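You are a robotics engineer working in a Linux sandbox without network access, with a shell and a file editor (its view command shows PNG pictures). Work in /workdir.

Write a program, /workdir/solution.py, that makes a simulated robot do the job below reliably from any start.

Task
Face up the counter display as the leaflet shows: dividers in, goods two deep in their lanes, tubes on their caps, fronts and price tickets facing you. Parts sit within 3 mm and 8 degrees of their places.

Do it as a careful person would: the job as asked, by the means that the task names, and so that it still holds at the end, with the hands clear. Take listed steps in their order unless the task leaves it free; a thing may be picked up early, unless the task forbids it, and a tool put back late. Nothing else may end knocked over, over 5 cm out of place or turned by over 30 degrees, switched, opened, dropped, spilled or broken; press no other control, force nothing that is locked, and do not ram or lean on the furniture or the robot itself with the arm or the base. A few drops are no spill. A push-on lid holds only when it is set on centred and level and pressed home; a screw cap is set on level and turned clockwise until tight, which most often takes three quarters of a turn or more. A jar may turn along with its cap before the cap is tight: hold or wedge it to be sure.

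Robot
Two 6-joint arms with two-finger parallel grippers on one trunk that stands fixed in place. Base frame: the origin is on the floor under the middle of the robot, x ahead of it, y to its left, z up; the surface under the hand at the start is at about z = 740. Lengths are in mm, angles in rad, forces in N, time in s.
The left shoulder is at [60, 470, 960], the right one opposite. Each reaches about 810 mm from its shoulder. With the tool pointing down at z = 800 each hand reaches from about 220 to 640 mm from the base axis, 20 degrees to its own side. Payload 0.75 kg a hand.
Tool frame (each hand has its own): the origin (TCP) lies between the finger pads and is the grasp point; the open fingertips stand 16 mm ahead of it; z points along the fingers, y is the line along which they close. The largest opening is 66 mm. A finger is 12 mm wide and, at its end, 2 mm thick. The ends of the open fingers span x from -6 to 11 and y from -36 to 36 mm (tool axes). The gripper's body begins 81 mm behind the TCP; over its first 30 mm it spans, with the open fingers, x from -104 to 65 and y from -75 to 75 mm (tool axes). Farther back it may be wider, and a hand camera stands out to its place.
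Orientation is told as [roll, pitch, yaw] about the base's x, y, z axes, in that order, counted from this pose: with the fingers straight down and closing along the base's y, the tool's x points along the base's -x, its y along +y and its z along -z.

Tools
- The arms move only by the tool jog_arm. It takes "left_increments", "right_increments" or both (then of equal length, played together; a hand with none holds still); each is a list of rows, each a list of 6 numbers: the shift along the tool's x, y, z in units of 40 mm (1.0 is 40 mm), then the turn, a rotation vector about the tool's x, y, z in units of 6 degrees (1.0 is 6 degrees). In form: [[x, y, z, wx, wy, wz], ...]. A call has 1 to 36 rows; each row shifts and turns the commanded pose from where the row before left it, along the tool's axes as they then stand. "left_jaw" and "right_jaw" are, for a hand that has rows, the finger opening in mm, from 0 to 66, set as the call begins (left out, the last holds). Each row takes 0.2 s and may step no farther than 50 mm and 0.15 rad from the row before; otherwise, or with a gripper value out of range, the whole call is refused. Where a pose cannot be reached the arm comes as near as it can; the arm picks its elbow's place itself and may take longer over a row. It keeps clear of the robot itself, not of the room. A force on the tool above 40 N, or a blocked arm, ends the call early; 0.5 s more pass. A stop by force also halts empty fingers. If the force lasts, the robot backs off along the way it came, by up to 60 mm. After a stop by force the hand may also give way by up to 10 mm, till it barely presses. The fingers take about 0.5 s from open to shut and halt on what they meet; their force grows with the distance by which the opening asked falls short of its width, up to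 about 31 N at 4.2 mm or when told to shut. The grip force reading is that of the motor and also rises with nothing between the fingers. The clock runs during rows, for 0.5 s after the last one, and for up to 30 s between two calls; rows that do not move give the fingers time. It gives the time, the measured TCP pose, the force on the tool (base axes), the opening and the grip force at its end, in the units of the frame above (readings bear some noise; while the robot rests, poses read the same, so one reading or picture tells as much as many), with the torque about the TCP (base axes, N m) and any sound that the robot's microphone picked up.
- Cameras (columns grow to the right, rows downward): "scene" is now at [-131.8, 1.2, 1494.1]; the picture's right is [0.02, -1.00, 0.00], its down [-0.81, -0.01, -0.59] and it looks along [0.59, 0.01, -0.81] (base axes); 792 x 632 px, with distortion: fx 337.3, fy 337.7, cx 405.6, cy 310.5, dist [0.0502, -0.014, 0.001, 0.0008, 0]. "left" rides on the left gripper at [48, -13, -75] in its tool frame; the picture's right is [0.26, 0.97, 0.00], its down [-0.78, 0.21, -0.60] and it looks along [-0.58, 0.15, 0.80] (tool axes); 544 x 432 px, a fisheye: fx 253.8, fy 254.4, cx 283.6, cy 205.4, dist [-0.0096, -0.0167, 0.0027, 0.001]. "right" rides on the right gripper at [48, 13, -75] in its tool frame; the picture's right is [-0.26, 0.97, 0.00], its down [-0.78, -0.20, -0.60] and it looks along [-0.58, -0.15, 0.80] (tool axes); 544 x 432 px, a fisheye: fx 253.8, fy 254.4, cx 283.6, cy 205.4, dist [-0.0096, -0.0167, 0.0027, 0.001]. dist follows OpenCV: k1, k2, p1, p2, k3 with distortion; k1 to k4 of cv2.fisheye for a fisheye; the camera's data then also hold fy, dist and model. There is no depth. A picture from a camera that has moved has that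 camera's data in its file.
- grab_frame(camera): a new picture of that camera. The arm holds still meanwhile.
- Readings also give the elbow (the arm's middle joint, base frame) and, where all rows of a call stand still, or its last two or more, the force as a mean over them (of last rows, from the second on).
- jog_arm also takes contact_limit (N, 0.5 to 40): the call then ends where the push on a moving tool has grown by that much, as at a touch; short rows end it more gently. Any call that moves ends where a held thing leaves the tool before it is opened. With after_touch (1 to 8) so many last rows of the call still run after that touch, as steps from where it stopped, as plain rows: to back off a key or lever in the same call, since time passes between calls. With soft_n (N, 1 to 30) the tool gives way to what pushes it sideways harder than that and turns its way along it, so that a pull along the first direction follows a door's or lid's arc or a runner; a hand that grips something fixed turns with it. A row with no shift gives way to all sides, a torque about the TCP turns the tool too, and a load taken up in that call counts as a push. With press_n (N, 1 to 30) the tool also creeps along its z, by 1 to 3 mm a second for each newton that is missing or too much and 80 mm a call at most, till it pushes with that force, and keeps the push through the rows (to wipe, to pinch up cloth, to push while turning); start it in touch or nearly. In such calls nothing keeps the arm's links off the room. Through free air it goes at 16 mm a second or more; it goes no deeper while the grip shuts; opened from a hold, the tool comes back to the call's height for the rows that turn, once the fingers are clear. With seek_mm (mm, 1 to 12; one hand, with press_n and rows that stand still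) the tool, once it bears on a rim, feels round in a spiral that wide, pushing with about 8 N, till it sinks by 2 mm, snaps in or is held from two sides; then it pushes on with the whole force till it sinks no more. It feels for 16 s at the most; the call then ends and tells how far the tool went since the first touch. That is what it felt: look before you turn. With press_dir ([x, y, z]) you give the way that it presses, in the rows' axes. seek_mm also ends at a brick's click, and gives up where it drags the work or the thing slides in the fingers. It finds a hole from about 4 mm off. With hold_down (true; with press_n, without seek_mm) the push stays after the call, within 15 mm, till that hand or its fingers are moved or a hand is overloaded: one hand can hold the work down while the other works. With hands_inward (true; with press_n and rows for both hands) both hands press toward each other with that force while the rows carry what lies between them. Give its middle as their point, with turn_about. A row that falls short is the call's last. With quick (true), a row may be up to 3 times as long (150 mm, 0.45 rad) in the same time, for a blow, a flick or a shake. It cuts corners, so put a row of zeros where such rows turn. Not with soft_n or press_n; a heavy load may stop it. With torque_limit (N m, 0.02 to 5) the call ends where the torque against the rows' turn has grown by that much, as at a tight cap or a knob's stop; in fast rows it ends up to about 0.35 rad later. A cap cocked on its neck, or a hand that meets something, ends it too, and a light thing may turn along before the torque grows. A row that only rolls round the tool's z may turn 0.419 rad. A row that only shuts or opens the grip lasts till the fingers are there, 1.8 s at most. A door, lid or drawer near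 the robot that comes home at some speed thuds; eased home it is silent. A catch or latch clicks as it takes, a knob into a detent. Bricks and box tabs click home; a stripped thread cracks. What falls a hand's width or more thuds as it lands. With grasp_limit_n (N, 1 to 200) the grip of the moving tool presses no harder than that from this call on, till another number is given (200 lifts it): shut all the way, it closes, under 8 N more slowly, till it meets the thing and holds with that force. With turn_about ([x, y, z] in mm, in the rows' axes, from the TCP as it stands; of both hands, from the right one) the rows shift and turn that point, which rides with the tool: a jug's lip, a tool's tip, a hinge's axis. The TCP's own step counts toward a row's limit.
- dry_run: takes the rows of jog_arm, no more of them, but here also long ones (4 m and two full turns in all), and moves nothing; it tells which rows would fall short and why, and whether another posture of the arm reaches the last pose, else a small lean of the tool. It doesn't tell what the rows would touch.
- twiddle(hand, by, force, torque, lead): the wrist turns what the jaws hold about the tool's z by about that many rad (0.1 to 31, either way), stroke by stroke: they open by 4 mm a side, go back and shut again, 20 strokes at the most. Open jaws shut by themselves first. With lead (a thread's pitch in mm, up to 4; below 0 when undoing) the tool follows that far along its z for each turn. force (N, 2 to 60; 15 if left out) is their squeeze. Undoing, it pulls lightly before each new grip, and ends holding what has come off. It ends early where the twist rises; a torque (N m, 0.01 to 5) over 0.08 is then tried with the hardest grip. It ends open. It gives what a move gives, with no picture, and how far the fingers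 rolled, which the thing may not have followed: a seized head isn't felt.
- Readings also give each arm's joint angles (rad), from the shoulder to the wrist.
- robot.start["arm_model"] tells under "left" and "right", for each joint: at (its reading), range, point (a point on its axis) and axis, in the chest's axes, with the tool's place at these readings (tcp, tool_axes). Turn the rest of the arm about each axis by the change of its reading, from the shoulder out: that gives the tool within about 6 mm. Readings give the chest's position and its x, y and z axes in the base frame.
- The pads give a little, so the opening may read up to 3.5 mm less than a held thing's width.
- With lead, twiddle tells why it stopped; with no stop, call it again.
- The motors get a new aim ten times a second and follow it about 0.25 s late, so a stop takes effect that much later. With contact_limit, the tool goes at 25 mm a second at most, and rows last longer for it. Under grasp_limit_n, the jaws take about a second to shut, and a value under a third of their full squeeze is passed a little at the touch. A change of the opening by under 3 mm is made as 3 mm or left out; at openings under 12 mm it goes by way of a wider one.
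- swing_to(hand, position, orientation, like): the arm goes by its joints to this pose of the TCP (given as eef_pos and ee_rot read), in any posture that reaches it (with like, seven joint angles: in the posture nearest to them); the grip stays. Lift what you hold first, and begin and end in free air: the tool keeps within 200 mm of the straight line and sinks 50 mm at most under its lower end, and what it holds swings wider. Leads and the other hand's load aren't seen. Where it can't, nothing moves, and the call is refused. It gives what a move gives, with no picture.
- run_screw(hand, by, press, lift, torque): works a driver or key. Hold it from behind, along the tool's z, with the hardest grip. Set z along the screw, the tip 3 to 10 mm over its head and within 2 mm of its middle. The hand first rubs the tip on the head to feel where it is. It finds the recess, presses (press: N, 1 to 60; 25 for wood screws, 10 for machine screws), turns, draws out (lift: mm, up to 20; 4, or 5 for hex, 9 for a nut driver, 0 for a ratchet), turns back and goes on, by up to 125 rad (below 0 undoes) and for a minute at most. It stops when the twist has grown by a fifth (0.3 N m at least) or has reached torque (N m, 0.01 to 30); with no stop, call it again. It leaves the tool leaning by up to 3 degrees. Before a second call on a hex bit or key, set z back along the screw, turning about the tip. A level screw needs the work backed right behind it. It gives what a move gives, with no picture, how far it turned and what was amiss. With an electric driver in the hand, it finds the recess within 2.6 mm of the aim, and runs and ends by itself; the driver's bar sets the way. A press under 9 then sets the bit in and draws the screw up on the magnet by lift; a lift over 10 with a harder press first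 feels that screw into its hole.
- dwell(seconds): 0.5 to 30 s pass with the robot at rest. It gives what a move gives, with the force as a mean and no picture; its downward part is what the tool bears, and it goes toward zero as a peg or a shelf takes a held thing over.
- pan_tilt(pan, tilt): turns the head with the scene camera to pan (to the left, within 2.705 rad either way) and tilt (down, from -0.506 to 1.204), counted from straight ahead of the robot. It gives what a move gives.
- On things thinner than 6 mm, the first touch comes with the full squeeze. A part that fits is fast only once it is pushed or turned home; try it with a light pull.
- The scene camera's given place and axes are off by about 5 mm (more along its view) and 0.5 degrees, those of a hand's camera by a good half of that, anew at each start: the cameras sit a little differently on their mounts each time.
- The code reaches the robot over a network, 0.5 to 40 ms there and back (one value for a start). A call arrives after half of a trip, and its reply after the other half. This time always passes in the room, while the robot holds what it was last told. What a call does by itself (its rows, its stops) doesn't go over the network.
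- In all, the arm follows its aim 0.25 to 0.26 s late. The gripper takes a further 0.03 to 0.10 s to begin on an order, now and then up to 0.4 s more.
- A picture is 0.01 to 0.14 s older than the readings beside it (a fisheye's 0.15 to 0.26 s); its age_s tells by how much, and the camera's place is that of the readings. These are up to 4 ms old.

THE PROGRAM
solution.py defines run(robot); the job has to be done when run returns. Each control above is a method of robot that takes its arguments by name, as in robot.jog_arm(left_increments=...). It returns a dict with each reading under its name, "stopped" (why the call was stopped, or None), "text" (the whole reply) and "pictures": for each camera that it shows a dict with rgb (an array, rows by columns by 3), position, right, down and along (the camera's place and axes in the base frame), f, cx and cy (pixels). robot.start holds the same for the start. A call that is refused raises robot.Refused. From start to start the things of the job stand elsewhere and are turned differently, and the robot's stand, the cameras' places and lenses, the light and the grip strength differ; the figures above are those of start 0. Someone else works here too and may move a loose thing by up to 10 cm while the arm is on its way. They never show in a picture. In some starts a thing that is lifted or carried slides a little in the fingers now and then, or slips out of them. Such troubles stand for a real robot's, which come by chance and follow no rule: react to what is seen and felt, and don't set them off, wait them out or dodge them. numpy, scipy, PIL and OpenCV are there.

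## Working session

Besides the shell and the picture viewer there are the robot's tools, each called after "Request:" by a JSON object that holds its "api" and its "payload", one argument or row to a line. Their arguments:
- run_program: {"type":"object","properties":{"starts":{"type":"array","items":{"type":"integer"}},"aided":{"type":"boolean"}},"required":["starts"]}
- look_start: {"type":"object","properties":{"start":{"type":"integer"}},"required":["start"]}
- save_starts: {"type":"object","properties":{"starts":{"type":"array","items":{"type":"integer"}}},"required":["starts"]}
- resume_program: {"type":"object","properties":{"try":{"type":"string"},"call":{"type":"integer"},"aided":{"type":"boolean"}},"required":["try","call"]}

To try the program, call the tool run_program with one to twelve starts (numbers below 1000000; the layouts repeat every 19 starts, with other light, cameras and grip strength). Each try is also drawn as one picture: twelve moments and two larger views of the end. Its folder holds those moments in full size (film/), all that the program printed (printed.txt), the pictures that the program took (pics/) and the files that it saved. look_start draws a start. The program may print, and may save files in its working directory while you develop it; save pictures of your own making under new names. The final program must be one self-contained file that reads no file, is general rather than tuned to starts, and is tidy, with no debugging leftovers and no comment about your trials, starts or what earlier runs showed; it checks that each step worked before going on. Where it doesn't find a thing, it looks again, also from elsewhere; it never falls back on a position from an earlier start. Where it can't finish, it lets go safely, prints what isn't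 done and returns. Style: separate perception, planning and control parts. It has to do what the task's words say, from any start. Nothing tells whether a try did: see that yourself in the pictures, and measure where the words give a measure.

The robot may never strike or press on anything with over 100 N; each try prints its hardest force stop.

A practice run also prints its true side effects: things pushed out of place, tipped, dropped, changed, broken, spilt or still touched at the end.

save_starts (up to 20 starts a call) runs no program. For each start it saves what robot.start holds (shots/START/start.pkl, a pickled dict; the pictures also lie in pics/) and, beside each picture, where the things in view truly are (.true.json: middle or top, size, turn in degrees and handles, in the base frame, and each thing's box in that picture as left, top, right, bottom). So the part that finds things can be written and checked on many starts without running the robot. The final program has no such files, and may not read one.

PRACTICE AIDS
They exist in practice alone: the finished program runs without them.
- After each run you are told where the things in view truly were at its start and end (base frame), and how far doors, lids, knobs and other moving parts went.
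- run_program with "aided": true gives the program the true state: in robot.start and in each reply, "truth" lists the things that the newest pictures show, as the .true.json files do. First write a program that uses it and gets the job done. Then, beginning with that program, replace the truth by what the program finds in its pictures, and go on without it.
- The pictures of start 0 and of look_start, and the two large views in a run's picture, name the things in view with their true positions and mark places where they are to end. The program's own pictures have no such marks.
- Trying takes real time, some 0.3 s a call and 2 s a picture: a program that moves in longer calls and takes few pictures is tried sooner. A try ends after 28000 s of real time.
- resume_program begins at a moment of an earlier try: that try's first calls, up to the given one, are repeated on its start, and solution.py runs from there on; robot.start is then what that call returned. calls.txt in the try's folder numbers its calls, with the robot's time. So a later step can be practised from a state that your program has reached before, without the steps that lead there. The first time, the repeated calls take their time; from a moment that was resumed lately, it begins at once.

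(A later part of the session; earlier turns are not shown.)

```bash
cd /workdir && cat src/g_arm.py src/h_rig.py
```

```text
# ======================================================================
# Control: one arm
# ======================================================================

SAG_PER_TORQUE = np.array([0.0, 2.85, 1.55, 11.0, 5.0, 0.0]) * 1e-3
SAG_PER_LOAD = np.array([0.0, 10.0, 8.0, 10.0, 10.0, 0.0]) * 1e-3
PLAY = np.array([3.0, 8.5, 6.0, 3.8, 3.8, 3.6]) * 1e-3
PLAY_PER_TORQUE = np.array([0.0, 1.4, 0.7, 0.0, 0.0, 0.0]) * 1e-3
SCATTER = np.array([0.7, 1.6, 1.8, 1.2, 1.5, 1.2]) * 1e-3
JOINT_SETS = np.array(list(itertools.product((0.0, 1.0), repeat=6))[1:])
MISS_WEIGHT = np.array([1.0, 1.0, 0.3, 22.0, 22.0, 40.0])
SHOULDER = np.eye(6)[1]
LEAST_BEND = 0.068


class Trouble(Exception):
    """A step did not work as planned."""


class FellShort(Trouble):
    """An arm came to rest before the end of its rows, without having met anything."""


class Slipped(Trouble):
    """What a hand held has left its grip."""


def off_straight(last, aims):
    """The aims, changed so that the wrist keeps off its straight posture or steps across it in one row."""
    def bent(aim, angle):
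        return np.r_[aim[:4], np.copysign(max(abs(angle), LEAST_BEND), angle), aim[5]]

    for aim in aims:
        if aim[4] * last[4] < 0:
            middle = last + (aim - last) * last[4] / (last[4] - aim[4])
            yield from (bent(middle, np.copysign(0, end[4])) for end in (last, aim))
        last = bent(aim, aim[4])
        yield last


class Arm:
    """Moves one arm through true postures, leading its motors by their errors, sag and friction."""

    def __init__(self, robot, sense):
        self.robot, self.sense = robot, sense
        self.hand, self.model = sense.name, sense.model
        self.drift, self.aim = np.zeros(6), None
        self.read(robot.start)

    @property
    def q(self):
        return self.sense.q

    @property
    def pose(self):
        return self.sense.body.pose

    def read(self, reply):
        turned = Rotation.from_euler("xyz", reply[f"{self.hand}_ee_rot"]).as_matrix()
        self.reading = pose(turned @ TOOL_DOWN, reply[f"{self.hand}_eef_pos"])
        self.gap = float(reply[f"{self.hand}_finger_gap"])
        q = np.delete(np.array(reply[f"{self.hand}_joint angles"], float), 2)
        weight = np.array([1, 1, 1, 120, 120, 120])[:, None]
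        slope = self.model.jacobian(q) * weight
        miss = difference(self.reading, self.model.tool(q)) * weight[:, 0]
        self.sense.motors = q + np.linalg.solve(slope.T @ slope + 3000 * np.eye(6), slope.T @ miss)
        self.sense.body.shape = hand_shape(round(self.gap))
        self.sense.update()
        if reply.get("stopped"):
            self.aim = None
            raise (Slipped if "left the tool" in reply["stopped"] else Trouble)(f"the {self.hand} arm was stopped: {reply['stopped']}")
        if "out of reach" in reply["text"]:
            self.aim = None
            raise FellShort(f"the {self.hand} arm did not get there")

    def sag(self, q):
        """How far the joints rest beyond their aim in the middle of their play."""
        own, loaded = self.model.torques(q), self.model.torques(q, self.sense.payload)
        return SAG_PER_TORQUE * own + SAG_PER_LOAD * (loaded - own) + self.drift

    def play(self, q):
        """How far an aim may stray either way before friction lets the joint follow."""
        return PLAY + PLAY_PER_TORQUE * np.abs(self.model.torques(q, self.sense.payload))

    def rest(self):
        """The present aim; after a stop it is set anew where the motors are."""
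        if self.aim is None:
            with suppress(Trouble):
                self.swing(self.sense.motors - self.sag(self.sense.motors))
        return self.sense.motors if self.aim is None else self.aim

    def strain(self):
        """How far the tool is held above the height at which its aim would leave it in free air."""
        motors = self.sense.motors
        return (self.model.tool(motors) - self.model.tool(self.rest() + self.sag(motors)))[2, 3]

    def jog(self, aims, **options):
        """Send motor aims as rows of tool increments, and give the arm time to settle."""
        rows, self.aim = [], self.rest()
        for aim in off_straight(self.aim, aims + 2 * aims[-1:]):
            for count in itertools.count(1):
                poses = self.model.tool(np.linspace(self.aim, aim, count + 1))
                steps = inverse(poses[:-1]) @ poses[1:]
                steps = np.c_[steps[:, :3, 3], turn_vector(steps[:, :3, :3])]
                if np.all(np.linalg.norm(steps.reshape(-1, 2, 3), axis=2) < (48, 0.145)):
                    break
            rows += (steps / np.repeat([40, 6 * DEG], 3)).tolist()
            self.aim = aim
        for first in range(0, len(rows), 36):
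            self.read(self.robot.jog_arm(**{f"{self.hand}_increments": rows[first:first + 36]}, **options))

    def swing(self, aim):
        goal = self.model.tool(aim)
        try:
            reply = self.robot.swing_to(
                hand=self.hand, position=goal[:3, 3].tolist(), like=np.insert(aim, 2, 0).tolist(),
                orientation=Rotation.from_matrix(goal[:3, :3] @ TOOL_DOWN).as_euler("xyz").tolist())
        except self.robot.Refused as refusal:
            raise Trouble(f"the {self.hand} arm cannot go there: {refusal}") from None
        self.aim = aim
        self.read(reply)

    def follow(self, postures):
        """Pass through postures, one a row, and rest in the middle of the joints' play."""
        rest = self.rest()
        offset = rest - self.sense.motors + self.sag(self.sense.motors)
        start, aims, way = self.sense.motors, [], np.zeros(6)
        last = start.copy()
        for q in map(self.sense.motors_for, postures):
            moves = np.abs(q - last) > 8e-4
            way[moves], last[moves] = np.sign(q - last)[moves], q[moves]
            middle = q - self.sag(q) + offset * np.exp(-np.linalg.norm(q - start) / 0.06)
            if not aims:
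                aims.append(rest + way * self.play(q))
            aims.append(middle + way * self.play(q))
        self.jog(aims + [aims[-1], middle])
        return np.abs(way) * (self.sense.motors - q)

    def slide(self, *poses, step=8.0):
        """Move the tool along straight lines through poses."""
        path = [self.q]
        for goal in poses:
            line = self.model.line(path[-1], goal, step)
            if line is None:
                raise Trouble(f"the {self.hand} arm cannot follow a straight line there")
            path += list(line)
        self.follow(path[1:])

    def travel(self, postures):
        """Go straight from posture to posture."""
        for goal in postures:
            start = self.q
            tools = self.model.tool(np.linspace(start, goal, 20))
            steps = inverse(tools[:-1]) @ tools[1:]
            count = 2 + int(max(np.linalg.norm(steps[:, :3, 3], axis=1).sum() / 35,
                                np.linalg.norm(turn_vector(steps[:, :3, :3]), axis=1).sum() / 0.11,
                                np.abs(goal - start).max() / 0.15))
            part = np.arange(1, count + 1) / count
            miss = self.follow(start + (part - np.sin(2 * np.pi * part) / 20)[:, None] * (goal - start))
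            self.drift += 0.08 * np.clip(miss, -0.02, 0.02)

    def miss(self, goal, point, height=0.0):
        """How far a point of the tool is from where the goal pose has it, and what each joint does to that.

        With a height, the point is to hover that high, such that the shoulder alone would lower it there.
        """
        at = transform(self.pose, point)
        slope = self.model.jacobian(self.q, at)
        miss, mix = np.r_[transform(goal, point) - at, difference(goal, self.pose)[3:]], np.eye(6)
        if height:
            mix[:, 2] = -slope[:, 1] / slope[2, 1]
            mix[2, 2] = 1
        mix *= MISS_WEIGHT[:, None]
        return mix @ miss + height * MISS_WEIGHT * np.eye(6)[2], mix @ slope

    def trim(self, goal, point, within, height=0.0, tries=8):
        """Edge toward a goal, each time with the few joints that promise to end nearest."""
        for _ in range(tries):
            miss, slope = self.miss(goal, point, height)
            if np.linalg.norm(miss) < within:
                break
            slopes = slope * JOINT_SETS[:, None, :]
            steps = np.linalg.solve(np.swapaxes(slopes, 1, 2) @ slopes + 300 * np.eye(6), (miss @ slopes)[..., None])[..., 0]
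            left = np.sum((steps @ slope.T - miss) ** 2, 1) + np.sum((slopes * SCATTER) ** 2, (1, 2))
            step = 0.85 * steps[np.argmin(left)]
            middle = self.rest() + step
            self.jog([middle + 0.85 * np.sign(step) * self.play(self.q)] * 2 + [middle])

    def lower(self, distance, point):
        """Lower a point of the tool, or raise it, with the shoulder alone."""
        step = -distance / self.model.jacobian(self.q, transform(self.pose, point))[2, 1] * SHOULDER
        start, lead = self.rest(), np.sign(step) * self.play(self.q)
        self.jog(list(np.linspace(start, start + step, 2 + int(abs(distance) / 3)) + lead) + [start + step + lead, start + step])

    def set_jaw(self, gap):
        self.jog([self.rest()] * 2, **{f"{self.hand}_jaw": float(gap)})

    def open(self, gap=WIDE_OPEN):
        if self.gap < gap - 2:
            self.set_jaw(gap)


# ======================================================================
# Control: travelling and looking
# ======================================================================

PARK = np.array([-0.6, -0.6, 1.9, 0.0, 1.5, 0.0])
HEAD_POSES = ((0.0, 0.9), (0.25, 0.8), (-0.25, 0.8), (0.0, 1.05))
SEARCH_POINTS = ((290, 120), (290, -120), (110, 300), (110, -300), (-60, 150), (-60, -150), (330, 350), (330, -350),
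                 (20, 480), (20, -480), (160, 0))
LOOKS_AROUND = 4


class Rig:
    """Both arms and all cameras: takes the arms through free air and keeps the scene up to date."""

    def __init__(self, robot):
        self.robot, self.rng = robot, np.random.default_rng(0)
        self.scene = Scene()
        self.finder, self.planner = Finder(self.scene), Planner(self.scene, self.rng)
        self.arms = {sense.name: Arm(robot, sense) for sense in self.scene.hands}
        self.head = None
        self.search_points = itertools.cycle(SEARCH_POINTS)
        for hand, arm in self.arms.items():
            arm.sense.find_mount(robot.start["pictures"][hand], arm.reading)

    def other(self, arm):
        return next(other for other in self.arms.values() if other is not arm)

    def mover(self, arm, but=()):
        held = [thing for thing in self.scene.things if thing.carrier is arm.sense.body]
        load = (held[0].kind.cloud, held[0].local) if held else ()
        return Mover(arm.model, self.scene.bodies(but=[*held, *but]) + self.other(arm).sense.bodies(), arm.gap, *load)

    def route(self, arm, goal):
        """A free way to a posture; it passes above all things if both its ends are that high."""
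        mover = self.mover(arm)
        high = replace(mover, bodies=mover.bodies + [Body(ANY_THING, self.scene.table.pose)])
        for option in ([high] if high.clearance(np.array([arm.q, goal])).min() > 15 else []) + [mover]:
            route = option.route(arm.q, goal, self.rng)
            if route is not None:
                return route
        raise Trouble(f"the {arm.hand} arm finds no free way")

    def go(self, arm, q):
        """Travel to a posture, with the other arm out of the way."""
        self.park(self.other(arm))
        self.travel(arm, q)

    def post_watcher(self, arm, thing, visit):
        """Send the other hand to where it can watch a visit; gives its sense, or None if there is no such place."""
        other = self.other(arm)
        q = self.planner.lookout(other.sense, arm.sense, thing, visit)
        if q is not None:
            with suppress(Trouble):
                self.travel(other, q)
                other.open()
                return other.sense
            self.park(other)
        return None

    def park(self, *arms):
        for arm in arms or self.arms.values():
            if np.abs(arm.q - PARK).max() > 0.15:
                self.travel(arm, PARK)

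    def travel(self, arm, q):
        for _ in range(3):
            with suppress(FellShort):
                return arm.travel(self.route(arm, q))
        raise Trouble(f"the {arm.hand} arm does not get there")

    def withdraw(self, arm):
        """Draw a hand back or up from among the things, along the roomiest straight line."""
        back = -arm.pose[:3, 2]
        tools = [shifted(arm.pose, length * unit(way)) for length in (90, 45) for way in (back, 2 * back + UP, back + 2 * UP, UP)]
        tool = self.mover(arm).roomiest(arm.q, tools)
        if tool is not None:
            with suppress(Trouble):
                arm.slide(tool)

    def picture(self, camera):
        return View(self.robot.grab_frame(camera=camera)["pictures"][camera])

    def look(self, sense, **options):
        """Learn from a new picture; gives for each body that should show how well it does."""
        arms = [body for hand in self.scene.hands if hand is not sense for body in hand.bodies()]
        return self.finder.look(sense, self.picture(sense.name), arms, **options)

    def inspect(self, point, distance=280.0, azimuth=None, suspect=None):
        """Look at a point from above all things, with the hand that gets there most easily."""
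        for arm in sorted(self.arms.values(), key=lambda arm: np.linalg.norm(arm.pose[:2, 3] - point[:2])):
            q = self.planner.vantage(arm.sense, point, distance, azimuth)
            if q is not None:
                with suppress(Trouble):
                    self.go(arm, q)
                    arm.open()
                    return self.look(arm.sense, suspect=suspect, thorough=True)
        return {}

    def survey(self):
        """Find the display, let each hand learn its errors there, and take stock of the table."""
        self.park()
        for pan, tilt in HEAD_POSES:
            self.robot.pan_tilt(pan=pan, tilt=tilt)
            view = self.picture("scene")
            self.head = HeadSense(view, self.scene.belief)
            if self.finder.find_display(self.head, view):
                break
        else:
            raise Trouble("the display is not to be seen")
        for arm in self.arms.values():
            q = self.planner.vantage(arm.sense, transform(self.scene.display.pose, (100, 0, 30)), 330)
            if q is not None:
                self.go(arm, q)
                self.look(arm.sense)
        self.finder.look(self.head, view, thorough=True)
        self.head.learns = False

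    def find_all(self):
        """Look from one place after another until every thing is found, and which way it faces is clear."""
        for _ in range(len(STOCK) * LOOKS_AROUND):
            unsure = [thing for thing in self.scene.things if thing.place is None and not is_sure(thing)
                      and thing.looks < LOOKS_AROUND + thing.missing * len(SEARCH_POINTS)]
            if not unsure:
                break
            thing = min(unsure, key=lambda thing: (
                thing.missing, min(np.linalg.norm(thing.centre - arm.pose[:3, 3]) for arm in self.arms.values())))
            count, thing.looks = thing.looks, thing.looks + 1
            if not thing.missing:
                self.inspect(thing.centre, 280, yaw_of(thing.pose) + np.pi * count if 0 < count < 3 else None, thing)
            elif count == 0:
                self.park()
                self.look(self.head, thorough=True)
            elif count < LOOKS_AROUND and thing.pose[2, 3] > 0:
                self.inspect(thing.centre, 330, (count - 2) * 1.2)
            else:
                self.inspect(transform(self.scene.display.pose, (*next(self.search_points), 60)), 330)
```

```bash
cd /workdir && cat src/f_plans.py
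```

```text
# ======================================================================
# Planning: which hand takes what, how, and by way of which spots
# ======================================================================

MODELS = tuple(Kinematics(hand) for hand in SIDES)
MARGIN = np.array([0.1, 0.05, 0.17, 0.1, 0.1, 0.1])
STANDOFF, HOP_COST, ORDER_WEIGHT = 90.0, 5.0, 2.5
LIFTS = (30.0, 56.0, 112.0)
TWISTS = np.array([-50, -35, -18, 18, 35, 50]) * DEG
SURE_TWIST = 20 * DEG
TICKET_LEANS = np.array([12, 15, 18, 21, 24]) * DEG
TICKET_BITE = 3.5
GRIP, OUTSIDE, ABOVE, GATE = 0, 4, 6, 8
SIGHT_LINES = 4000
ANY_THING = Shape([block(TABLE_X, TABLE_Y, (0, 205))])


def stations(tools, lift):
    """Tool poses on the empty hand's way from a grasp (up to OUTSIDE) and on the loaded hand's (up to GATE)."""
    back = np.array([0, 12, 28, 55, STANDOFF, 0, 0, 25, 50])[:, None]
    up = np.array([0, 0, 0, 0, 0, 0.5, 1, 1, 1])[:, None] * lift
    return shifted(tools[..., None, :, :], up * UP - back * tools[..., None, :3, 2])


def reach(tools, caution=1.0):
    """Postures for rows of tool poses, by arm and wrist bend, and the strain of each row."""
    q = np.swapaxes(np.stack([model.solve(tools) for model in MODELS]), -2, -3)
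    room = np.minimum(q - JOINT_LOW, JOINT_HIGH - q).min(-2) / MARGIN
    room[..., 4] = np.minimum(room[..., 4], np.abs(q[..., 4]).min(-1) / 0.25)
    easy = (room.min(-1) > caution) & (np.ptp(q, axis=-2).max(-1) < 1.5 - 0.3 * caution)
    return q, np.where(easy, np.sum(np.maximum(room, 1) ** -2.0, -1), np.inf)


@dataclass
class Visit:
    """A hand's visit to a pose of a thing: the postures at its stations, and how the thing is lifted and twisted."""
    arm: Kinematics
    pose: np.ndarray
    lift: float
    twist: float
    postures: np.ndarray


class Access:
    """The cheapest known visits to take or leave a thing somewhere, by arm, grasp and wrist bend.

    Visits that are much like a shunned one cost more.
    """

    def __init__(self, kind, shunned=()):
        self.kind, self.shunned = kind, shunned
        self.costs = np.full((2, len(kind.grasps), 2), np.inf)
        self.visits = np.empty(self.costs.shape, object)

    @property
    def least(self):
        return self.costs.min()

    @property
    def best(self):
        return self.visits.flat[np.argmin(self.costs)]

    def add(self, at, lift, bodies, twist=0.0, extra=0.0, caution=1.0):
        """Try all grasps on the thing at a pose, and keep the visits that are cheaper than those known."""
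        kind, at_turned = self.kind, at @ standing(0, 0, 0, twist)
        if kind.cloud.clearance(at[None], [body for body in bodies if isinstance(body, Thing)], 5)[0] < -6:
            return self
        tried = np.flatnonzero([grasp.steers or not twist for grasp in kind.grasps])
        q, costs = reach(stations(at_turned @ kind.tools[tried], lift), caution)
        costs += extra + np.array([kind.grasps[i].cost / 2 for i in tried])[:, None]
        for visit in self.shunned:
            arm = MODELS.index(visit.arm)
            apart = np.linalg.norm((q[arm, :, :, GRIP] - visit.postures[GRIP]) * JOINT_WEIGHT, axis=-1)
            costs[arm] += 4 * np.exp(-np.nan_to_num(apart / 0.25) ** 2)
        gaps = np.array([WIDE_OPEN if twist else kind.grasps[i].gap for i in tried])
        loose = [b for b in bodies if isinstance(b, Thing) and b.is_loose]
        fixed = [b for b in bodies if b not in loose]
        needed = min(1.5, kind.cloud.clearance(shifted(at, 3 * UP)[None], bodies, 5)[0] - 0.7) - 2 * (1 - caution)
        for arm, gap in itertools.product(range(2), set(gaps)):
            row, bend = np.nonzero((costs[arm] < self.costs[arm, tried]) & (gaps == gap)[:, None])
            if not len(row):
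                continue
            ways, grasp = q[arm, row, bend], tried[row]
            room = np.minimum(*[Mover(MODELS[arm], group, gap).clearance(ways.reshape(-1, 6), 25 + more) - more
                                for group, more in ((fixed, 0), (loose, 4 * caution))]).reshape(len(ways), -1).min(1)
            carried = MODELS[arm].tool(ways[:, OUTSIDE + 1:]) @ inverse(kind.tools[grasp, None])
            free = kind.cloud.clearance(carried.reshape(-1, 4, 4), bodies, 5).reshape(len(ways), -1).min(1) > needed
            total = costs[arm, row, bend] + np.where(free & (room > 3.5 * caution), (9.5 / np.maximum(room, 1)) ** 3, np.inf)
            for k in np.flatnonzero(total < self.costs[arm, grasp, bend]):
                index = arm, grasp[k], bend[k]
                self.costs[index], self.visits[index] = total[k], Visit(MODELS[arm], at, lift, twist, ways[k])
        return self


@dataclass
class Hop:
    """One carry of a thing: into its place, or else to a spot on the table, with a visit to the place ahead."""
    thing: Thing
    place: Place
    grasp: Grasp
    source: Visit
    target: Visit
    cost: float
    ahead: Visit = None


class Planner:
    def __init__(self, scene, rng):
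        self.scene, self.rng = scene, rng
        self.spot_tables, self.entry_costs, self.shunned = {}, {}, []

    def exit(self, thing, bodies):
        """The ways to take a thing from where it is."""
        access, local = Access(thing.kind, self.shunned), transform(inverse(self.scene.display.pose), thing.pose[:3, 3])
        steers = any(grasp.steers for grasp in thing.kind.grasps) and tilt_of(thing.pose) < 0.1
        for lift in LIFTS if DISPLAY.hull.distance(local) < 110 else LIFTS[:1]:
            access.add(thing.pose, lift, bodies, extra=(lift - LIFTS[0]) / 200)
            for twist in TWISTS if steers and access.least > 0.9 else ():
                access.add(thing.pose, lift, bodies, twist, 1 + (twist / 0.6) ** 2 + (lift - LIFTS[0]) / 200)
        return access

    def entry(self, place, bodies, kind=None, caution=1.0):
        """The ways to put a thing into its place. A ticket has to go in leaning, for the goods stand close behind."""
        access, at = Access(kind or place.kind, self.shunned), self.scene.where(place)
        if place.kind in TICKETS:
            for lean in TICKET_LEANS:
                leaning = at @ pose(turn_y(-lean), (place.depth - TICKET_BITE) * UP)
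                access.add(leaning, place.lift, bodies, extra=(lean / 0.2) ** 2, caution=caution)
        else:
            for yaw in np.arange(0, 2 * np.pi - 0.1, place.kind.period):
                access.add(at @ standing(0, 0, 0, yaw), place.lift, bodies, caution=caution)
        return access

    def spots(self, kind):
        """Upright poses all over the table, and the strain of each by arm and grasp."""
        if kind not in self.spot_tables:
            x, y, yaw = self.rng.uniform((TABLE_X[0] + 25, -560, -np.pi), (300, 560, np.pi), (5000, 3)).T
            x[::3] = self.rng.uniform(TABLE_X[0] + 25, -30, len(x[::3]))
            poses = self.scene.table.pose @ standing(x, y, 0, yaw)
            poses = poses[(np.abs(poses[:, 1, 3]) < 480) & (self.room_at(kind, poses, [self.scene.display]) > 12)][:1800]
            tools = [stations(part[:, None] @ kind.tools, LIFTS[0])[:, :, [GRIP, OUTSIDE]] for part in np.array_split(poses, 20)]
            strain = np.concatenate([reach(part)[1].min(-1) for part in tools], 1)
            self.spot_tables[kind] = poses, np.moveaxis(strain, 0, 1) + [grasp.cost / 2 for grasp in kind.grasps]
        return self.spot_tables[kind]

    def room_at(self, kind, poses, bodies):
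        """How far a thing standing at each pose would be from other bodies and from the table's edge."""
        inside = transform(inverse(self.scene.table.pose) @ poses, kind.shape.hull.points)
        edge = np.minimum(inside[..., 0] - TABLE_X[0], TABLE_Y[1] - np.abs(inside[..., 1])).min(1)
        return np.minimum(edge, kind.cloud.clearance(poses, [b for b in bodies if b is not self.scene.table], 70))

    def hop(self, thing, place, source, target, onward=0.0):
        """The best single carry between two accesses that does not tip the thing far on its way."""
        costs, hops = source.costs[..., None] + target.costs[:, :, None], []
        for arm, index, first, second in np.argwhere(np.isfinite(costs) & (costs < costs.min() + 6)):
            grasp, visits = source.kind.grasps[index], (source.visits[arm, index, first], target.visits[arm, index, second])
            way = np.linspace(*(visit.postures[GATE] for visit in visits), 9)
            tilts = tilt_of(MODELS[arm].tool(way) @ inverse(grasp.pose))
            swing = (tilts.max() - tilts[[0, -1]].max()) / (0.3 if grasp.steers else 0.55)
            cost = costs[arm, index, first, second] + 0.25 * np.linalg.norm((way[-1] - way[0]) * JOINT_WEIGHT) + swing ** 2
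            if swing < 2 and not (place and abs(visits[0].twist) > SURE_TWIST):
                hops.append(Hop(thing, place, grasp, *visits, cost + onward))
        return min(hops, key=lambda hop: hop.cost, default=None)

    def relay(self, thing, source, finish, bodies, allowed=None):
        """The first hop of the cheapest chain of spots. finish: the last hop's cost by arm and grasp.

        With allowed, a test of spots, the thing is only to be set aside on one that passes it.
        """
        poses, strain = self.spots(source.kind)
        room = self.room_at(thing.kind, poses, bodies)
        crowding = np.where((room > 14) & (allowed is None or allowed(poses)), (25 / np.maximum(room, 1)) ** 2, np.inf)
        poses, strain, crowding = (values[np.isfinite(crowding)] for values in (poses, strain, crowding))
        walk = np.linalg.norm(poses[:, :3, 3] - thing.pose[:3, 3], axis=1) / 400
        start, checked = source.costs.min(-1), {}
        for _ in range(80 if len(poses) else 0):
            last = (strain + finish).min((1, 2)) + crowding
            middle = strain + last[:, None, None] + HOP_COST
            before = (strain + middle.min(0)).min((1, 2)) + crowding
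            onward = np.minimum(last, before)
            if allowed is not None:
                onward = crowding + 0.5 * np.minimum(onward, 20)
            total = (strain + start).min((1, 2)) + onward + walk
            chain = [np.argmin(total)]
            if np.isinf(total[chain[0]]):
                return None
            if allowed is None and before[chain[0]] < last[chain[0]]:
                chain.append(np.argmin((middle + strain[chain[0]]).min((1, 2))))
            unchecked = [spot for spot in chain if spot not in checked]
            if unchecked:
                checked[unchecked[0]] = Access(source.kind, self.shunned).add(poses[unchecked[0]], LIFTS[0], bodies)
                strain[unchecked[0]] = np.maximum(checked[unchecked[0]].costs.min(-1) - 0.3, 0)
                continue
            hop = self.hop(thing, None, source, checked[chain[0]], onward[chain[0]] + HOP_COST)
            if hop is not None:
                return hop
            crowding[chain[0]] = np.inf
        return None

    def outlook(self, filled, waiting):
        """The least cost of entering all waiting places, in the best order, once others are filled."""
        costs = []
        for place in waiting:
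            beside = frozenset(p for p in filled if np.linalg.norm(p.local[:2, 3] - place.local[:2, 3]) < 125)
            if (place, beside) not in self.entry_costs:
                bodies = [self.scene.display, *self.scene.backdrop] + [Body(p.kind.shape, self.scene.where(p)) for p in beside]
                self.entry_costs[place, beside] = self.entry(place, bodies).costs.min(initial=40)
            costs.append(self.entry_costs[place, beside] + self.outlook(filled | {place}, waiting - {place}))
        return min(costs, default=0.0)

    def first_hops(self, jobs, ignored=()):
        """For pairs of a thing and a place, the first hop of a way that brings it there; cheapest first."""
        filled, waiting = {thing.place for thing in self.scene.things} - {None}, {place for _, place in jobs}
        hops, others = [], []
        for thing, place in jobs:
            bodies = self.scene.bodies(but=(thing, *ignored))
            source, target = self.exit(thing, bodies), self.entry(place, bodies)
            if np.isinf(source.least + target.least):
                continue
            later = ORDER_WEIGHT * self.outlook(filled | {place}, waiting - {place}) + (ORDER_WEIGHT - 1) * target.least
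            hops += filter(None, [self.hop(thing, place, source, target, later)])
            if thing.kind not in TICKETS:
                others.append((source.least + target.least + later, thing, source, target, later, bodies))
        for least, thing, source, target, later, bodies in sorted(others, key=lambda job: job[0]):
            if least + HOP_COST + 2 < min((hop.cost for hop in hops), default=np.inf):
                hop = self.relay(thing, source, target.costs.min(-1) + later, bodies)
                hops += [replace(hop, ahead=target.best)] if hop else []
        return sorted(hops, key=lambda hop: hop.cost)

    def aside(self, thing, keep_off):
        """A hop that sets a thing down in the open, well away from some points."""
        bodies = self.scene.bodies(but=[thing])
        place = next(p for p in PLACES[::-1] if p.kind is thing.kind)

        def allowed(poses):
            x, y, _ = transform(inverse(self.scene.display.pose), poses[:, :3, 3]).T
            apart = np.linalg.norm(poses[:, None, :2, 3] - keep_off[:, :2], axis=-1).min(1)
            return (apart > 150) & ((x < 0) | (np.abs(y) > 300))
        return self.relay(thing, self.exit(thing, bodies), self.entry(place, [self.scene.display]).costs.min(-1), bodies, allowed)

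    def clearing_hop(self, wanted):
        """A hop that sets aside a loose thing which is in the way of a wanted hop, or of the one after it."""
        visits = [visit for visit in (wanted.source, wanted.target, wanted.ahead) if visit]
        room = {thing: min(Mover(visit.arm, [thing]).clearance(visit.postures).min() for visit in visits)
                for thing in self.scene.things if thing.is_loose and thing is not wanted.thing}
        blockers = sorted((thing for thing in room if room[thing] < 13), key=room.get)
        links = [visit.arm.links(visit.postures) for visit in visits]
        swept = np.vstack([np.linspace(wrists, tools[:, :3, 3], 5).reshape(-1, 3) for _, wrists, tools, _ in links])
        hop = next(filter(None, (self.aside(thing, swept) for thing in blockers)), None)
        return hop and replace(hop, cost=wanted.cost + len(blockers) * (HOP_COST + 1))

    def shut_in(self):
        """The loose goods that would be hard to take once the rows are filled."""
        scene = self.scene
        bare = [scene.display, scene.table, *scene.backdrop]
        rows = [Body(place.kind.shape, scene.where(place)) for place in PLACES if place.kind in GOODS]
        near = [thing for thing in scene.things if thing.is_loose and thing.kind in GOODS
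                and np.linalg.norm(transform(inverse(scene.display.pose), thing.pose[:3, 3]) - (200, 0, 0)) < 290]
        return [thing for thing in near if self.exit(thing, bare + rows).least > self.exit(thing, bare).least + 4]

    def next_hop(self, jobs):
        """The best next move toward the jobs; None if nothing can be done."""
        hops = self.first_hops(jobs)
        best = hops[0].cost if hops else np.inf
        if jobs[0][1].step == 2:
            for thing in self.shut_in():
                own = [hop for hop in hops if hop.thing is thing]
                hop = own[0] if own and own[0].cost < best + HOP_COST else self.aside(thing, thing.pose[None, :3, 3])
                if hop is not None:
                    return hop
        filled = {thing.place for thing in self.scene.things} - {None}
        if best > ORDER_WEIGHT * self.outlook(filled, {place for _, place in jobs}) + HOP_COST + 3:
            for wanted in self.first_hops(jobs, [thing for thing in self.scene.things if thing.is_loose])[:3]:
                if wanted.cost + HOP_COST + 1 < min((hop.cost for hop in hops), default=np.inf):
                    hops += filter(None, [self.clearing_hop(wanted)])
        return min(hops, key=lambda hop: hop.cost, default=None)

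    def onward(self, hop, q):
        """How a hop goes on from a posture, with the thing as it really sits in the fingers: as planned, or else to any spot.

        A ticket does not stand by itself.
        """
        thing, bodies = hop.thing, self.scene.bodies(but=[hop.thing])
        kind = replace(thing.kind, grasps=[replace(hop.grasp, pose=inverse(thing.local))])
        source, here = Access(kind), (MODELS.index(hop.source.arm), 0, int(q[4] < 0))
        source.costs[here], source.visits[here] = 0, replace(hop.source, postures=np.tile(q, (GATE + 1, 1)))
        if hop.place:
            target = self.entry(hop.place, bodies, kind, 0.5)
        else:
            target = Access(kind).add(hop.target.pose, hop.target.lift, bodies, caution=0.5)
        planned = self.hop(thing, hop.place, source, target)
        if planned or thing.kind in TICKETS:
            return planned
        return self.relay(thing, source, np.zeros((2, 1)), bodies, lambda poses: np.ones(len(poses), bool))

    def viewpoints(self, sense, point, around, tilt, far):
        """Postures from which a hand's camera sees a point along some of the lines of sight given by angles and length."""
        sight = turn_z(around) @ turn_y(np.pi - tilt) @ turn_z(self.rng.uniform(-np.pi, np.pi, SIGHT_LINES))
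        cameras = pose(sight @ turn_x(self.rng.uniform(-0.35, 0.05, SIGHT_LINES)), point - far[:, None] * sight[..., 2])
        q = sense.model.solve(cameras @ inverse(sense.mount))
        q = q[(sense.model.slack(q) > 0.12) & (np.abs(q[..., 4]) > 0.3)]
        return q, (sense.model.tool(q) @ sense.mount)[:, :3, 3]

    def first_free(self, sense, postures, others=()):
        """The first of some postures that keeps well clear of the scene, and above all things while any is still about."""
        scene = self.scene
        about = any(thing.missing or thing.is_loose for thing in scene.things)
        mover = Mover(sense.model, [*scene.bodies(), *others] + about * [Body(ANY_THING, scene.table.pose)])
        for part in np.array_split(postures, 1 + len(postures) // 100):
            free = part[mover.clearance(part, 30) >= 30] if len(part) else part
            if len(free):
                return free[0]
        return None

    def vantage(self, sense, point, distance=280.0, azimuth=None):
        """A posture close to its present one from which a hand's camera sees a point."""
        draw = partial(self.rng.uniform, size=SIGHT_LINES)
        around = draw(-np.pi, np.pi) if azimuth is None else azimuth + draw(-0.4, 0.4)
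        q, eyes = self.viewpoints(sense, point, around, draw(0 if azimuth is None else 0.55, 0.95), draw(0.75, 1.7) * distance)
        cost = np.linalg.norm((q - sense.q) * JOINT_WEIGHT, axis=-1) + 2 * np.abs(np.linalg.norm(eyes - point, axis=1) / distance - 1)
        return self.first_free(sense, q[np.argsort(cost)])

    def lookout(self, sense, holder, thing, visit):
        """A posture from which the idle hand's camera sees much of a thing as it is put down, across the holding fingers."""
        draw, point = partial(self.rng.uniform, size=SIGHT_LINES), transform(visit.pose, thing.shape.centre)
        q, eyes = self.viewpoints(sense, point, draw(-np.pi, np.pi), draw(0.5, 1.35), draw(0.5, 1) * sense.range)
        arms = [holder.bodies(posture) for posture in visit.postures[[GRIP, OUTSIDE, ABOVE, GATE]]]
        points, normals, _, _ = thing.shape.swatches
        blinds, far, shown = self.scene.present(but=[thing]) + arms[0], np.linalg.norm(eyes - point, axis=1), np.zeros(len(q))
        for start, normal in zip(transform(visit.pose, points[:60]), normals[:60] @ visit.pose[:3, :3].T):
            rays = unit(eyes - start)
            depths = [b.shape.hull.cast(transform(inverse(b.pose), start), rays @ b.pose[:3, :3])[0] for b in blinds]
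            shown += (np.min(depths, 0) > far) * np.maximum(rays @ normal, 0) / 60
        worth = shown / far * (0.3 + np.abs(unit(eyes - point) @ visit.arm.tool(visit.postures[GRIP])[:3, 1]))
        order = np.argsort(0.15 * np.linalg.norm((q - sense.q) * JOINT_WEIGHT, axis=-1) - np.log(worth + 1e-9))
        return self.first_free(sense, q[order[shown[order] > 0.04]], sum(arms, []))
```

```bash
cd /workdir && cat src/b_things.py
```

```text
# ======================================================================
# Models: the display and the things that go into it
# ======================================================================
# The display's frame lies on the table under the middle of the ticket rack, x toward the back.
# A thing's frame lies in the middle of its foot, and its front faces -x.

DECK_Z, GROOVE_Z, SLOT_Z = 30.0, 20.0, 18.0
RACK_TOP, RACK_Z = 16.0, 4.0
TICKET_PINCH_Z = 40.0
YAWS = np.arange(24) * 15 * DEG
SLOT_X, GROOVE_X, FRONT_ROW_X, BACK_ROW_X = 81.5, 168.0, 136.8, 193.7
LANE_Y = (120.0, 40.0, -40.0, -120.0)
GROOVE_Y = (80.0, 0.0, -80.0)
RACK_Y = (127.5, 42.5, -42.5, -127.5)
TABLE_X, TABLE_Y = (-128.0, 620.0), (-650.0, 650.0)


def slotted(xs, half_width, zs, colour, slot_xs, slot_ys, half_length):
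    """A plate with a row of slots through it."""
    cuts = sorted([-half_width, half_width] + [y + s * half_length for y in slot_ys for s in (-1, 1)])
    return ([block(ends, (-half_width, half_width), zs, colour) for ends in zip(xs, slot_xs)]
            + [block(slot_xs, ys, zs, colour) for ys in zip(cuts[::2], cuts[1::2])])


def display_shape():
    deck, wall, rack, width = (190, 193, 198), (143, 146, 150), (132, 136, 140), (-165.8, 165.8)
    solids = slotted((106.5, 227.8), 165.8, (0, 29.7), deck, (111.0, 224.0), GROOVE_Y, 9.25)
    solids += slotted((72.2, 106.5), 165.8, (0, 29.7), deck, (77.9, 85.1), LANE_Y, 36.3)
    solids += slotted((-13.9, 13.9), 170.4, (0, 15.9), rack, (-4.5, 4.5), RACK_Y, 37.3)
    solids += [block((109, 226), (-100, 100), (0, 19.6), (157, 161, 167)),
               block((76, 88), (-160, 160), (0, SLOT_Z), (140, 142, 150), False),
               block((-12.2, 12.2), (-192.7, 192.7), (0, 1.5), rack)]
    walls = [block((227.8, 232.7), width, (0, 99.0), wall), block((105.5, 108.25), width, (29.7, 44.9), (188, 203, 213))]
    walls += [block((108.25, 227.8), (162.3 * side, 165.8 * side), (29.7, 74.2), wall) for side in (-1, 1)]
    for y, ink in zip(LANE_Y, [(286, 172, 124), (120, 138, 202), (295, 300, 300), (135, 183, 148)]):
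        solids += [block((227.5, 227.8), (y - 37, y + 37), (74.4, 94.5), ink),
                   block((72.0, 72.2), (y - 37, y + 37), (4.8, 24.8), 0.85 * np.array(ink))]
    hull = [block((72.2, 232.7), width, (0, DECK_Z)), block((-14, 14), (-171, 171), (0, RACK_TOP)),
            block((-13, 13), (-194, 194), (0, 3)), block((165, 191), (-190, 190), (0, 3))]
    return Shape(solids + walls, hull + walls)


DISPLAY = display_shape()
TABLE = Shape([block(TABLE_X, TABLE_Y, (-1, 0), TABLE_COLOUR, False)], [block(TABLE_X, TABLE_Y, (-60, 0))])
CARTONS = Shape([block((462, 620), (side * 255, side * 610), (0, 290), (235, 185, 135), False) for side in (-1, 1)], motley=True)
LEAFLET = Shape([Solid([(x + dx, y, z) for x, z in ((-94, 0), (52, 265)) for dx in (0, 2) for y in (-210, 210)], (300, 300, 297))],
                [Solid([(x, y, z) for x, z in ((-98, 0), (98, 0), (45, 268), (60, 268)) for y in (-213, 213)])], motley=True)


def sunk_depth(point):
    """How deep a point of the display's frame lies under the top of the deck or the rack."""
    depth = DISPLAY.hull.cast(point + 40 * UP, -UP[None])[0][0]
    return 40 - depth if depth < 38 else 0.0


def rectangle(half_width, low, high):
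    return np.array([(-half_width, low), (half_width, low), (half_width, high), (-half_width, high)], float)


def ellipse(half_width, low, high, count=32):
    angle = np.arange(count) * 2 * np.pi / count
    return np.c_[half_width * np.cos(angle), (low + high) / 2 + (high - low) / 2 * np.sin(angle)]


def lotus(half_width, low, high):
    half = np.array([(0, 0.04), (0.4, 0), (0.7, 0.08), (0.9, 0.27), (1, 0.52), (0.68, 0.55), (0.62, 0.86), (0.24, 0.78)])
    return np.vstack([half, [(0, 1)], half[:0:-1] * [-1, 1]]) * [half_width, high - low] + [0, low]


def painter(colour, front, back):
    """A colour function from a ground colour and each face's prints, as (outline in y and z, ink)."""
    sheets = np.full((2, 840, 320, 3), colour, np.float32)
    for sheet, prints in zip(sheets, (front, back)):
        for outline, ink in prints:
            cv2.fillPoly(sheet, [np.rint((outline + [40, 0]) * 4).astype(np.int32)], tuple(map(float, ink)))

    def paint(points):
        column, row = np.clip(np.rint((points[:, 1:] + [40, 0]) * 4), 0, [319, 839]).astype(int).T
        return sheets[(points[:, 0] > 0).astype(int), row, column]
    return paint


def printed_line(outline, depth):
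    """A closed outline in y and z laid on the surface x = depth(y, z)."""
    ends = zip(outline, np.roll(outline, -1, 0))
    flat = np.vstack([np.linspace(a, b, 2 + int(np.linalg.norm(b - a) / 6))[:-1] for a, b in ends] + [outline[:1]])
    return np.c_[np.broadcast_to(depth(*flat.T), len(flat)), flat]


def tube_section(z, width, height):
    """Half the width and half the thickness of a tube at a height."""
    rise = np.clip((z - 24) / (height - 31), 0, 1)
    return 22 + (width / 2 - 22) * rise ** 1.08, 22 - 21 * rise ** 1.85


def tube_shape(width, height, colour, cap, accent, label):
    def rings(levels, count):
        angle = np.arange(count) * 2 * np.pi / count
        wide, thick = tube_section(np.array(levels)[:, None], width, height)
        return np.stack(np.broadcast_arrays(thick * np.cos(angle), wide * np.sin(angle), np.c_[levels]), -1).reshape(-1, 3)

    def depth(y, z):
        wide, thick = tube_section(z, width, height)
        return thick * np.sqrt(np.maximum(1 - (y / wide) ** 2, 0))

    def up(*parts):
        return 24 + (height - 24) * np.array(parts)

    band = (rectangle(40, 0, *up(0.098)), accent)
    oval, leaf = ellipse(0.345 * width, *up(0.276, 0.746)), lotus(0.106 * (height - 24), *up(0.752, 0.885))
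    panel, code = rectangle(width / 3, *up(0.115, 0.905)), rectangle(14, *up(0.15, 0.25))
    rim, name, text = ellipse(0.345 * width + 0.6, *up(0.272, 0.75)), rectangle(18, *up(0.49, 0.56)), rectangle(17, *up(0.29, 0.88))
    paint = painter(colour, [band, (rim, accent), (oval, label), (name, 0.72 * np.array(label)), (leaf, accent)],
                    [band, (panel, label), (text, 0.92 * np.array(label)), (code, (205, 200, 190))])
    crimp = corners((-1.2, 1.2), (-width / 2, width / 2), (height - 7, height))
    solids = [Solid(np.vstack([rings([0.0], 24) * [0.97, 0.97, 1], rings([2.0, 24.0], 24)]), cap),
              Solid(rings(np.linspace(24, height - 7, 8), 24), paint),
              Solid(np.vstack([crimp, corners((-1.2, 1.2), (-20, 20), (height - 40,))]), colour)]
    hull = Solid(np.vstack([rings(np.r_[0, up(0.2, 0.5, 0.75)], 12) * [1.04, 1.01, 1], crimp]))
    marks = [printed_line(outline, lambda y, z: -depth(y, z)) for outline in (oval, leaf)]
    marks += [printed_line(outline, depth) for outline in (panel, code)]
    return Shape(solids, [hull], marks)


def box_shape():
    leaf, code = lotus(18.5, 68, 93), rectangle(18, 14, 35)
    paint = painter((122, 169, 120), [(leaf, (210, 233, 186))], [(code, (203, 205, 186))])
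    marks = [printed_line(leaf, lambda y, z: -22), printed_line(code, lambda y, z: 22)]
    return Shape([block((-22, 22), (-25, 25), (0, 135), paint)], marks=marks)


def divider_shape():
    blade = [(end * (43.5 + 11.5 * np.cos(a)), y, 43.5 + 11.5 * np.sin(a))
             for end in (1, -1) for a in np.linspace(0, np.pi / 2, 5) for y in (-1.9, 1.9)]
    colour = (85, 83, 80)
    return Shape([block((-55, 55), (-7.9, 7.9), (0, 10), colour),
                  Solid(np.vstack([blade, corners((-55, 55), (-1.9, 1.9), (4,))]), colour)])


def ticket_shape(colour):
    """The screen stands out against a coloured frame; on a white ticket only the price and the code do."""
    screen, price, code = rectangle(29, 16, 44), rectangle(13, 27, 35.5) + (5.8, 0), rectangle(5.7, 25.5, 37.5) - (20.7, 0)
    prints = [(screen, (200, 198, 182))] if np.ptp(colour) > 30 else [(outline, (170, 168, 155)) for outline in (price, code)]
    return Shape([block((-2.5, 2.5), (-35, 35), (0, 52), painter(colour, prints, []))],
                 marks=[printed_line(outline, lambda y, z: -2.5) for outline, _ in prints])


@dataclass
class Grasp:
    """A tool pose in a thing's frame, with the finger gap around the thing and on it.

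    A grasp that steers may be begun at an angle: closing the fingers turns the thing into line.
    """
    pose: np.ndarray
    gap: float
    width: float
    cost: float
    steers: bool = False


def grasps_at(point, azimuths, tilts, gap, width, cost=0.0, steers=False):
    """Grasps with the fingers closing level; the tool leans toward an azimuth, camera uppermost."""
    return [Grasp(pose(turn_z(a * DEG) @ turn_y(-t * DEG) @ turn_x(np.pi), point), gap, width,
                  cost + (t < 0) * 0.4 + abs(wrap(a, 90)) / 60, steers)
            for a in azimuths for t in tilts]


def tube_grasps(width, height):
    wide, thick = tube_section(92, width, height)
    body = [g for a in range(0, 360, 15) for g in grasps_at(
        (0, 0, 92), (a,), (56, 62, 68, 75, 82), WIDE_OPEN, 2 * np.hypot(wide * np.cos(a * DEG), thick * np.sin(a * DEG)))]
    shallow = [replace(g, pose=g.pose @ pose(None, (0, 0, -8))) for g in grasps_at((0, 0, 76), (0, 180), (62, 74, 86), WIDE_OPEN, 51, 1.5)]
    return (body + shallow + grasps_at((0, 0, height + 1), (90, -90), (-25, -12, 0, 12, 25), 28, 6, 0.5, True)
            + grasps_at((0, 0, height - 6), (90, -90), (38, 50, 62, 74, 86), 28, 6, 1.0, True))


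def box_grasps():
    tilts = (-25, -12, 0, 12, 25, 38, 50, 62, 74, 86)
    return [g for z, some, cost in ((116, tilts, 0), (80, tilts[-3:], 1.5)) for g in
            grasps_at((0, 0, z), (0, 180), some, WIDE_OPEN, 50, cost) + grasps_at((0, 0, z), (90, -90), some, 62, 44, cost + 0.2)]


def divider_grasps():
    return [g for x in (0, -20, 20, -38, 38) for g in grasps_at((x, 0, 47), (0, 180), (-20, 0, 15, 30, 42, 54), 28, 3.8, (x / 30) ** 2)]


def ticket_grasps():
    """Grasps of the top edge with just the fingertips."""
    grasps = [g for y in (0, -18, 18) for tilt in range(-48, 49, 12)
              for g in grasps_at((0, y, TICKET_PINCH_Z), (90, -90), (tilt,), 20, 5, abs(y) / 30 + (tilt / 40) ** 2)]
    return [replace(g, pose=g.pose @ pose(None, (0, 0, -16))) for g in grasps]


@dataclass(eq=False)
class Kind:
    """A sort of thing: its looks, how to take it, its mass in kg and the turn after which it looks the same.

    sides are the rotations in which it comes to lie when it falls over.
    """
    name: str
    shape: Shape
    grasps: list
    mass: float
    sides: tuple = ()
    period: float = 2 * np.pi
    round: bool = False

    @cached_property
    def twins(self):
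        """The ways round that only its prints tell apart: two, and for a plain block two more on its head."""
        signs = [(1, 1, 1), (-1, -1, 1), (1, -1, -1), (-1, 1, -1)][:4 if len(self.shape.solids) == 1 else 2]
        return np.array([pose(np.diag(sign), self.shape.centre - sign * self.shape.centre) for sign in signs])

    @cached_property
    def stances(self):
        """Trial poses on a spot, by twin and yaw: first upright, then lying on each of its sides."""
        rests = [pose(side, -np.r_[(side @ self.shape.centre)[:2], (self.shape.points @ side[2]).min()]) for side in self.sides]
        turns = pose(turn_z(YAWS))
        return [turns[:12] @ self.twins[:2, None]] + [turns[:48 // len(self.twins)] @ rest @ self.twins[:, None] for rest in rests]

    @cached_property
    def cloud(self):
        return Cloud(np.vstack([solid.surface(7) for solid in self.shape.hull.solids]))

    @cached_property
    def tools(self):
        return np.array([grasp.pose for grasp in self.grasps])


def tube(name, width, height, mass, *colours):
    body = Body(tube_shape(width, height, *colours), pose())
    grasps = [g for g in tube_grasps(width, height)
              if min(hand_cloud(hand, g.gap).clearance(g.pose[None], [body], 5)[0] for hand in SIDES) > 3]
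    return Kind(f"{name} tube", body.shape, grasps, mass, (turn_y(96 * DEG),), round=True)


DIVIDER = Kind("lane divider", divider_shape(), divider_grasps(), 0.03, period=np.pi)
GOODS = (tube("orange", 67, 190, 0.1, (276, 150, 78), (105, 115, 93), (105, 125, 98), (284, 264, 228)),
         tube("navy", 70, 200, 0.1, (88, 95, 130), (195, 143, 120), (235, 175, 155), (269, 260, 250)),
         tube("white", 66, 170, 0.1, (282, 282, 266), (123, 100, 78), (140, 180, 120), (246, 262, 229)),
         Kind("green serum box", box_shape(), box_grasps(), 0.1, (turn_y(90 * DEG), turn_x(90 * DEG))))
TICKETS = tuple(Kind(f"{name} price ticket", ticket_shape(colour), ticket_grasps(), 0.02) for name, colour in
                [("orange", (245, 150, 100)), ("blue", (88, 102, 165)), ("white", (225, 223, 212)), ("green", (110, 158, 120))])
STOCK = TICKETS + 2 * (GOODS[0], GOODS[1], GOODS[3]) + 3 * (DIVIDER,) + 2 * (GOODS[2],)


@dataclass(eq=False)
class Place:
    """Where a kind of thing belongs, in which step, from how high it is lowered there and how deep it sinks."""
    name: str
    kind: Kind
    local: np.ndarray
    step: int
    lift: float
    depth: float = 0.0


PLACES = ([Place(f"groove {n}", DIVIDER, standing(GROOVE_X, y, GROOVE_Z), 1, 38, DECK_Z - GROOVE_Z) for n, y in enumerate(GROOVE_Y, 1)]
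          + [Place(f"{row} of lane {n}", kind, standing(x, y, DECK_Z), step, 56)
             for row, x, step in (("back", BACK_ROW_X, 2), ("front", FRONT_ROW_X, 3))
             for n, (kind, y) in enumerate(zip(GOODS, LANE_Y), 1)]
          + [Place(f"slot {n}", kind, standing(SLOT_X, y, SLOT_Z), 4, 30, DECK_Z - SLOT_Z) for n, (kind, y) in enumerate(zip(TICKETS, LANE_Y), 1)])


@dataclass(eq=False)
class Thing(Body):
    """One of the things of the job; place is set once it has been put there.

    A missing thing keeps the pose at which it was last seen. votes is the pictures' evidence for each trial yaw of
    its stance, and facing that for each of its twins; confirmed tells that a hand's camera has seen it well;
    looks counts the pictures taken to make sure of it.
    """
    kind: Kind = None
    place: Place = None
    missing: bool = False
    votes: np.ndarray = None
    facing: np.ndarray = None
    confirmed: bool = False
    looks: int = 0

    @property
    def was_seen(self):
        return self.facing is not None

    @property
    def stance(self):
        """The trial poses of the way in which it stands or lies."""
        return max(self.kind.stances, key=lambda ways: abs(ways[0, 0, 2, :3] @ self.pose[2, :3]))

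    @property
    def spot(self):
        """The point of the ground under its middle."""
        return np.r_[self.centre[:2], transform(self.pose, self.shape.points)[:, 2].min()]

    def turn_from(self, other):
        """By what angle it is turned from another pose, whichever way round."""
        return np.linalg.norm(turn_vector((inverse(other) @ self.pose @ self.kind.twins)[:, :3, :3]), axis=1).min()

    @property
    def is_loose(self):
        """Whether it stands on the bare table, where anyone may move it."""
        return self.place is None and self.carrier is None and not self.missing and self.kind not in TICKETS
```

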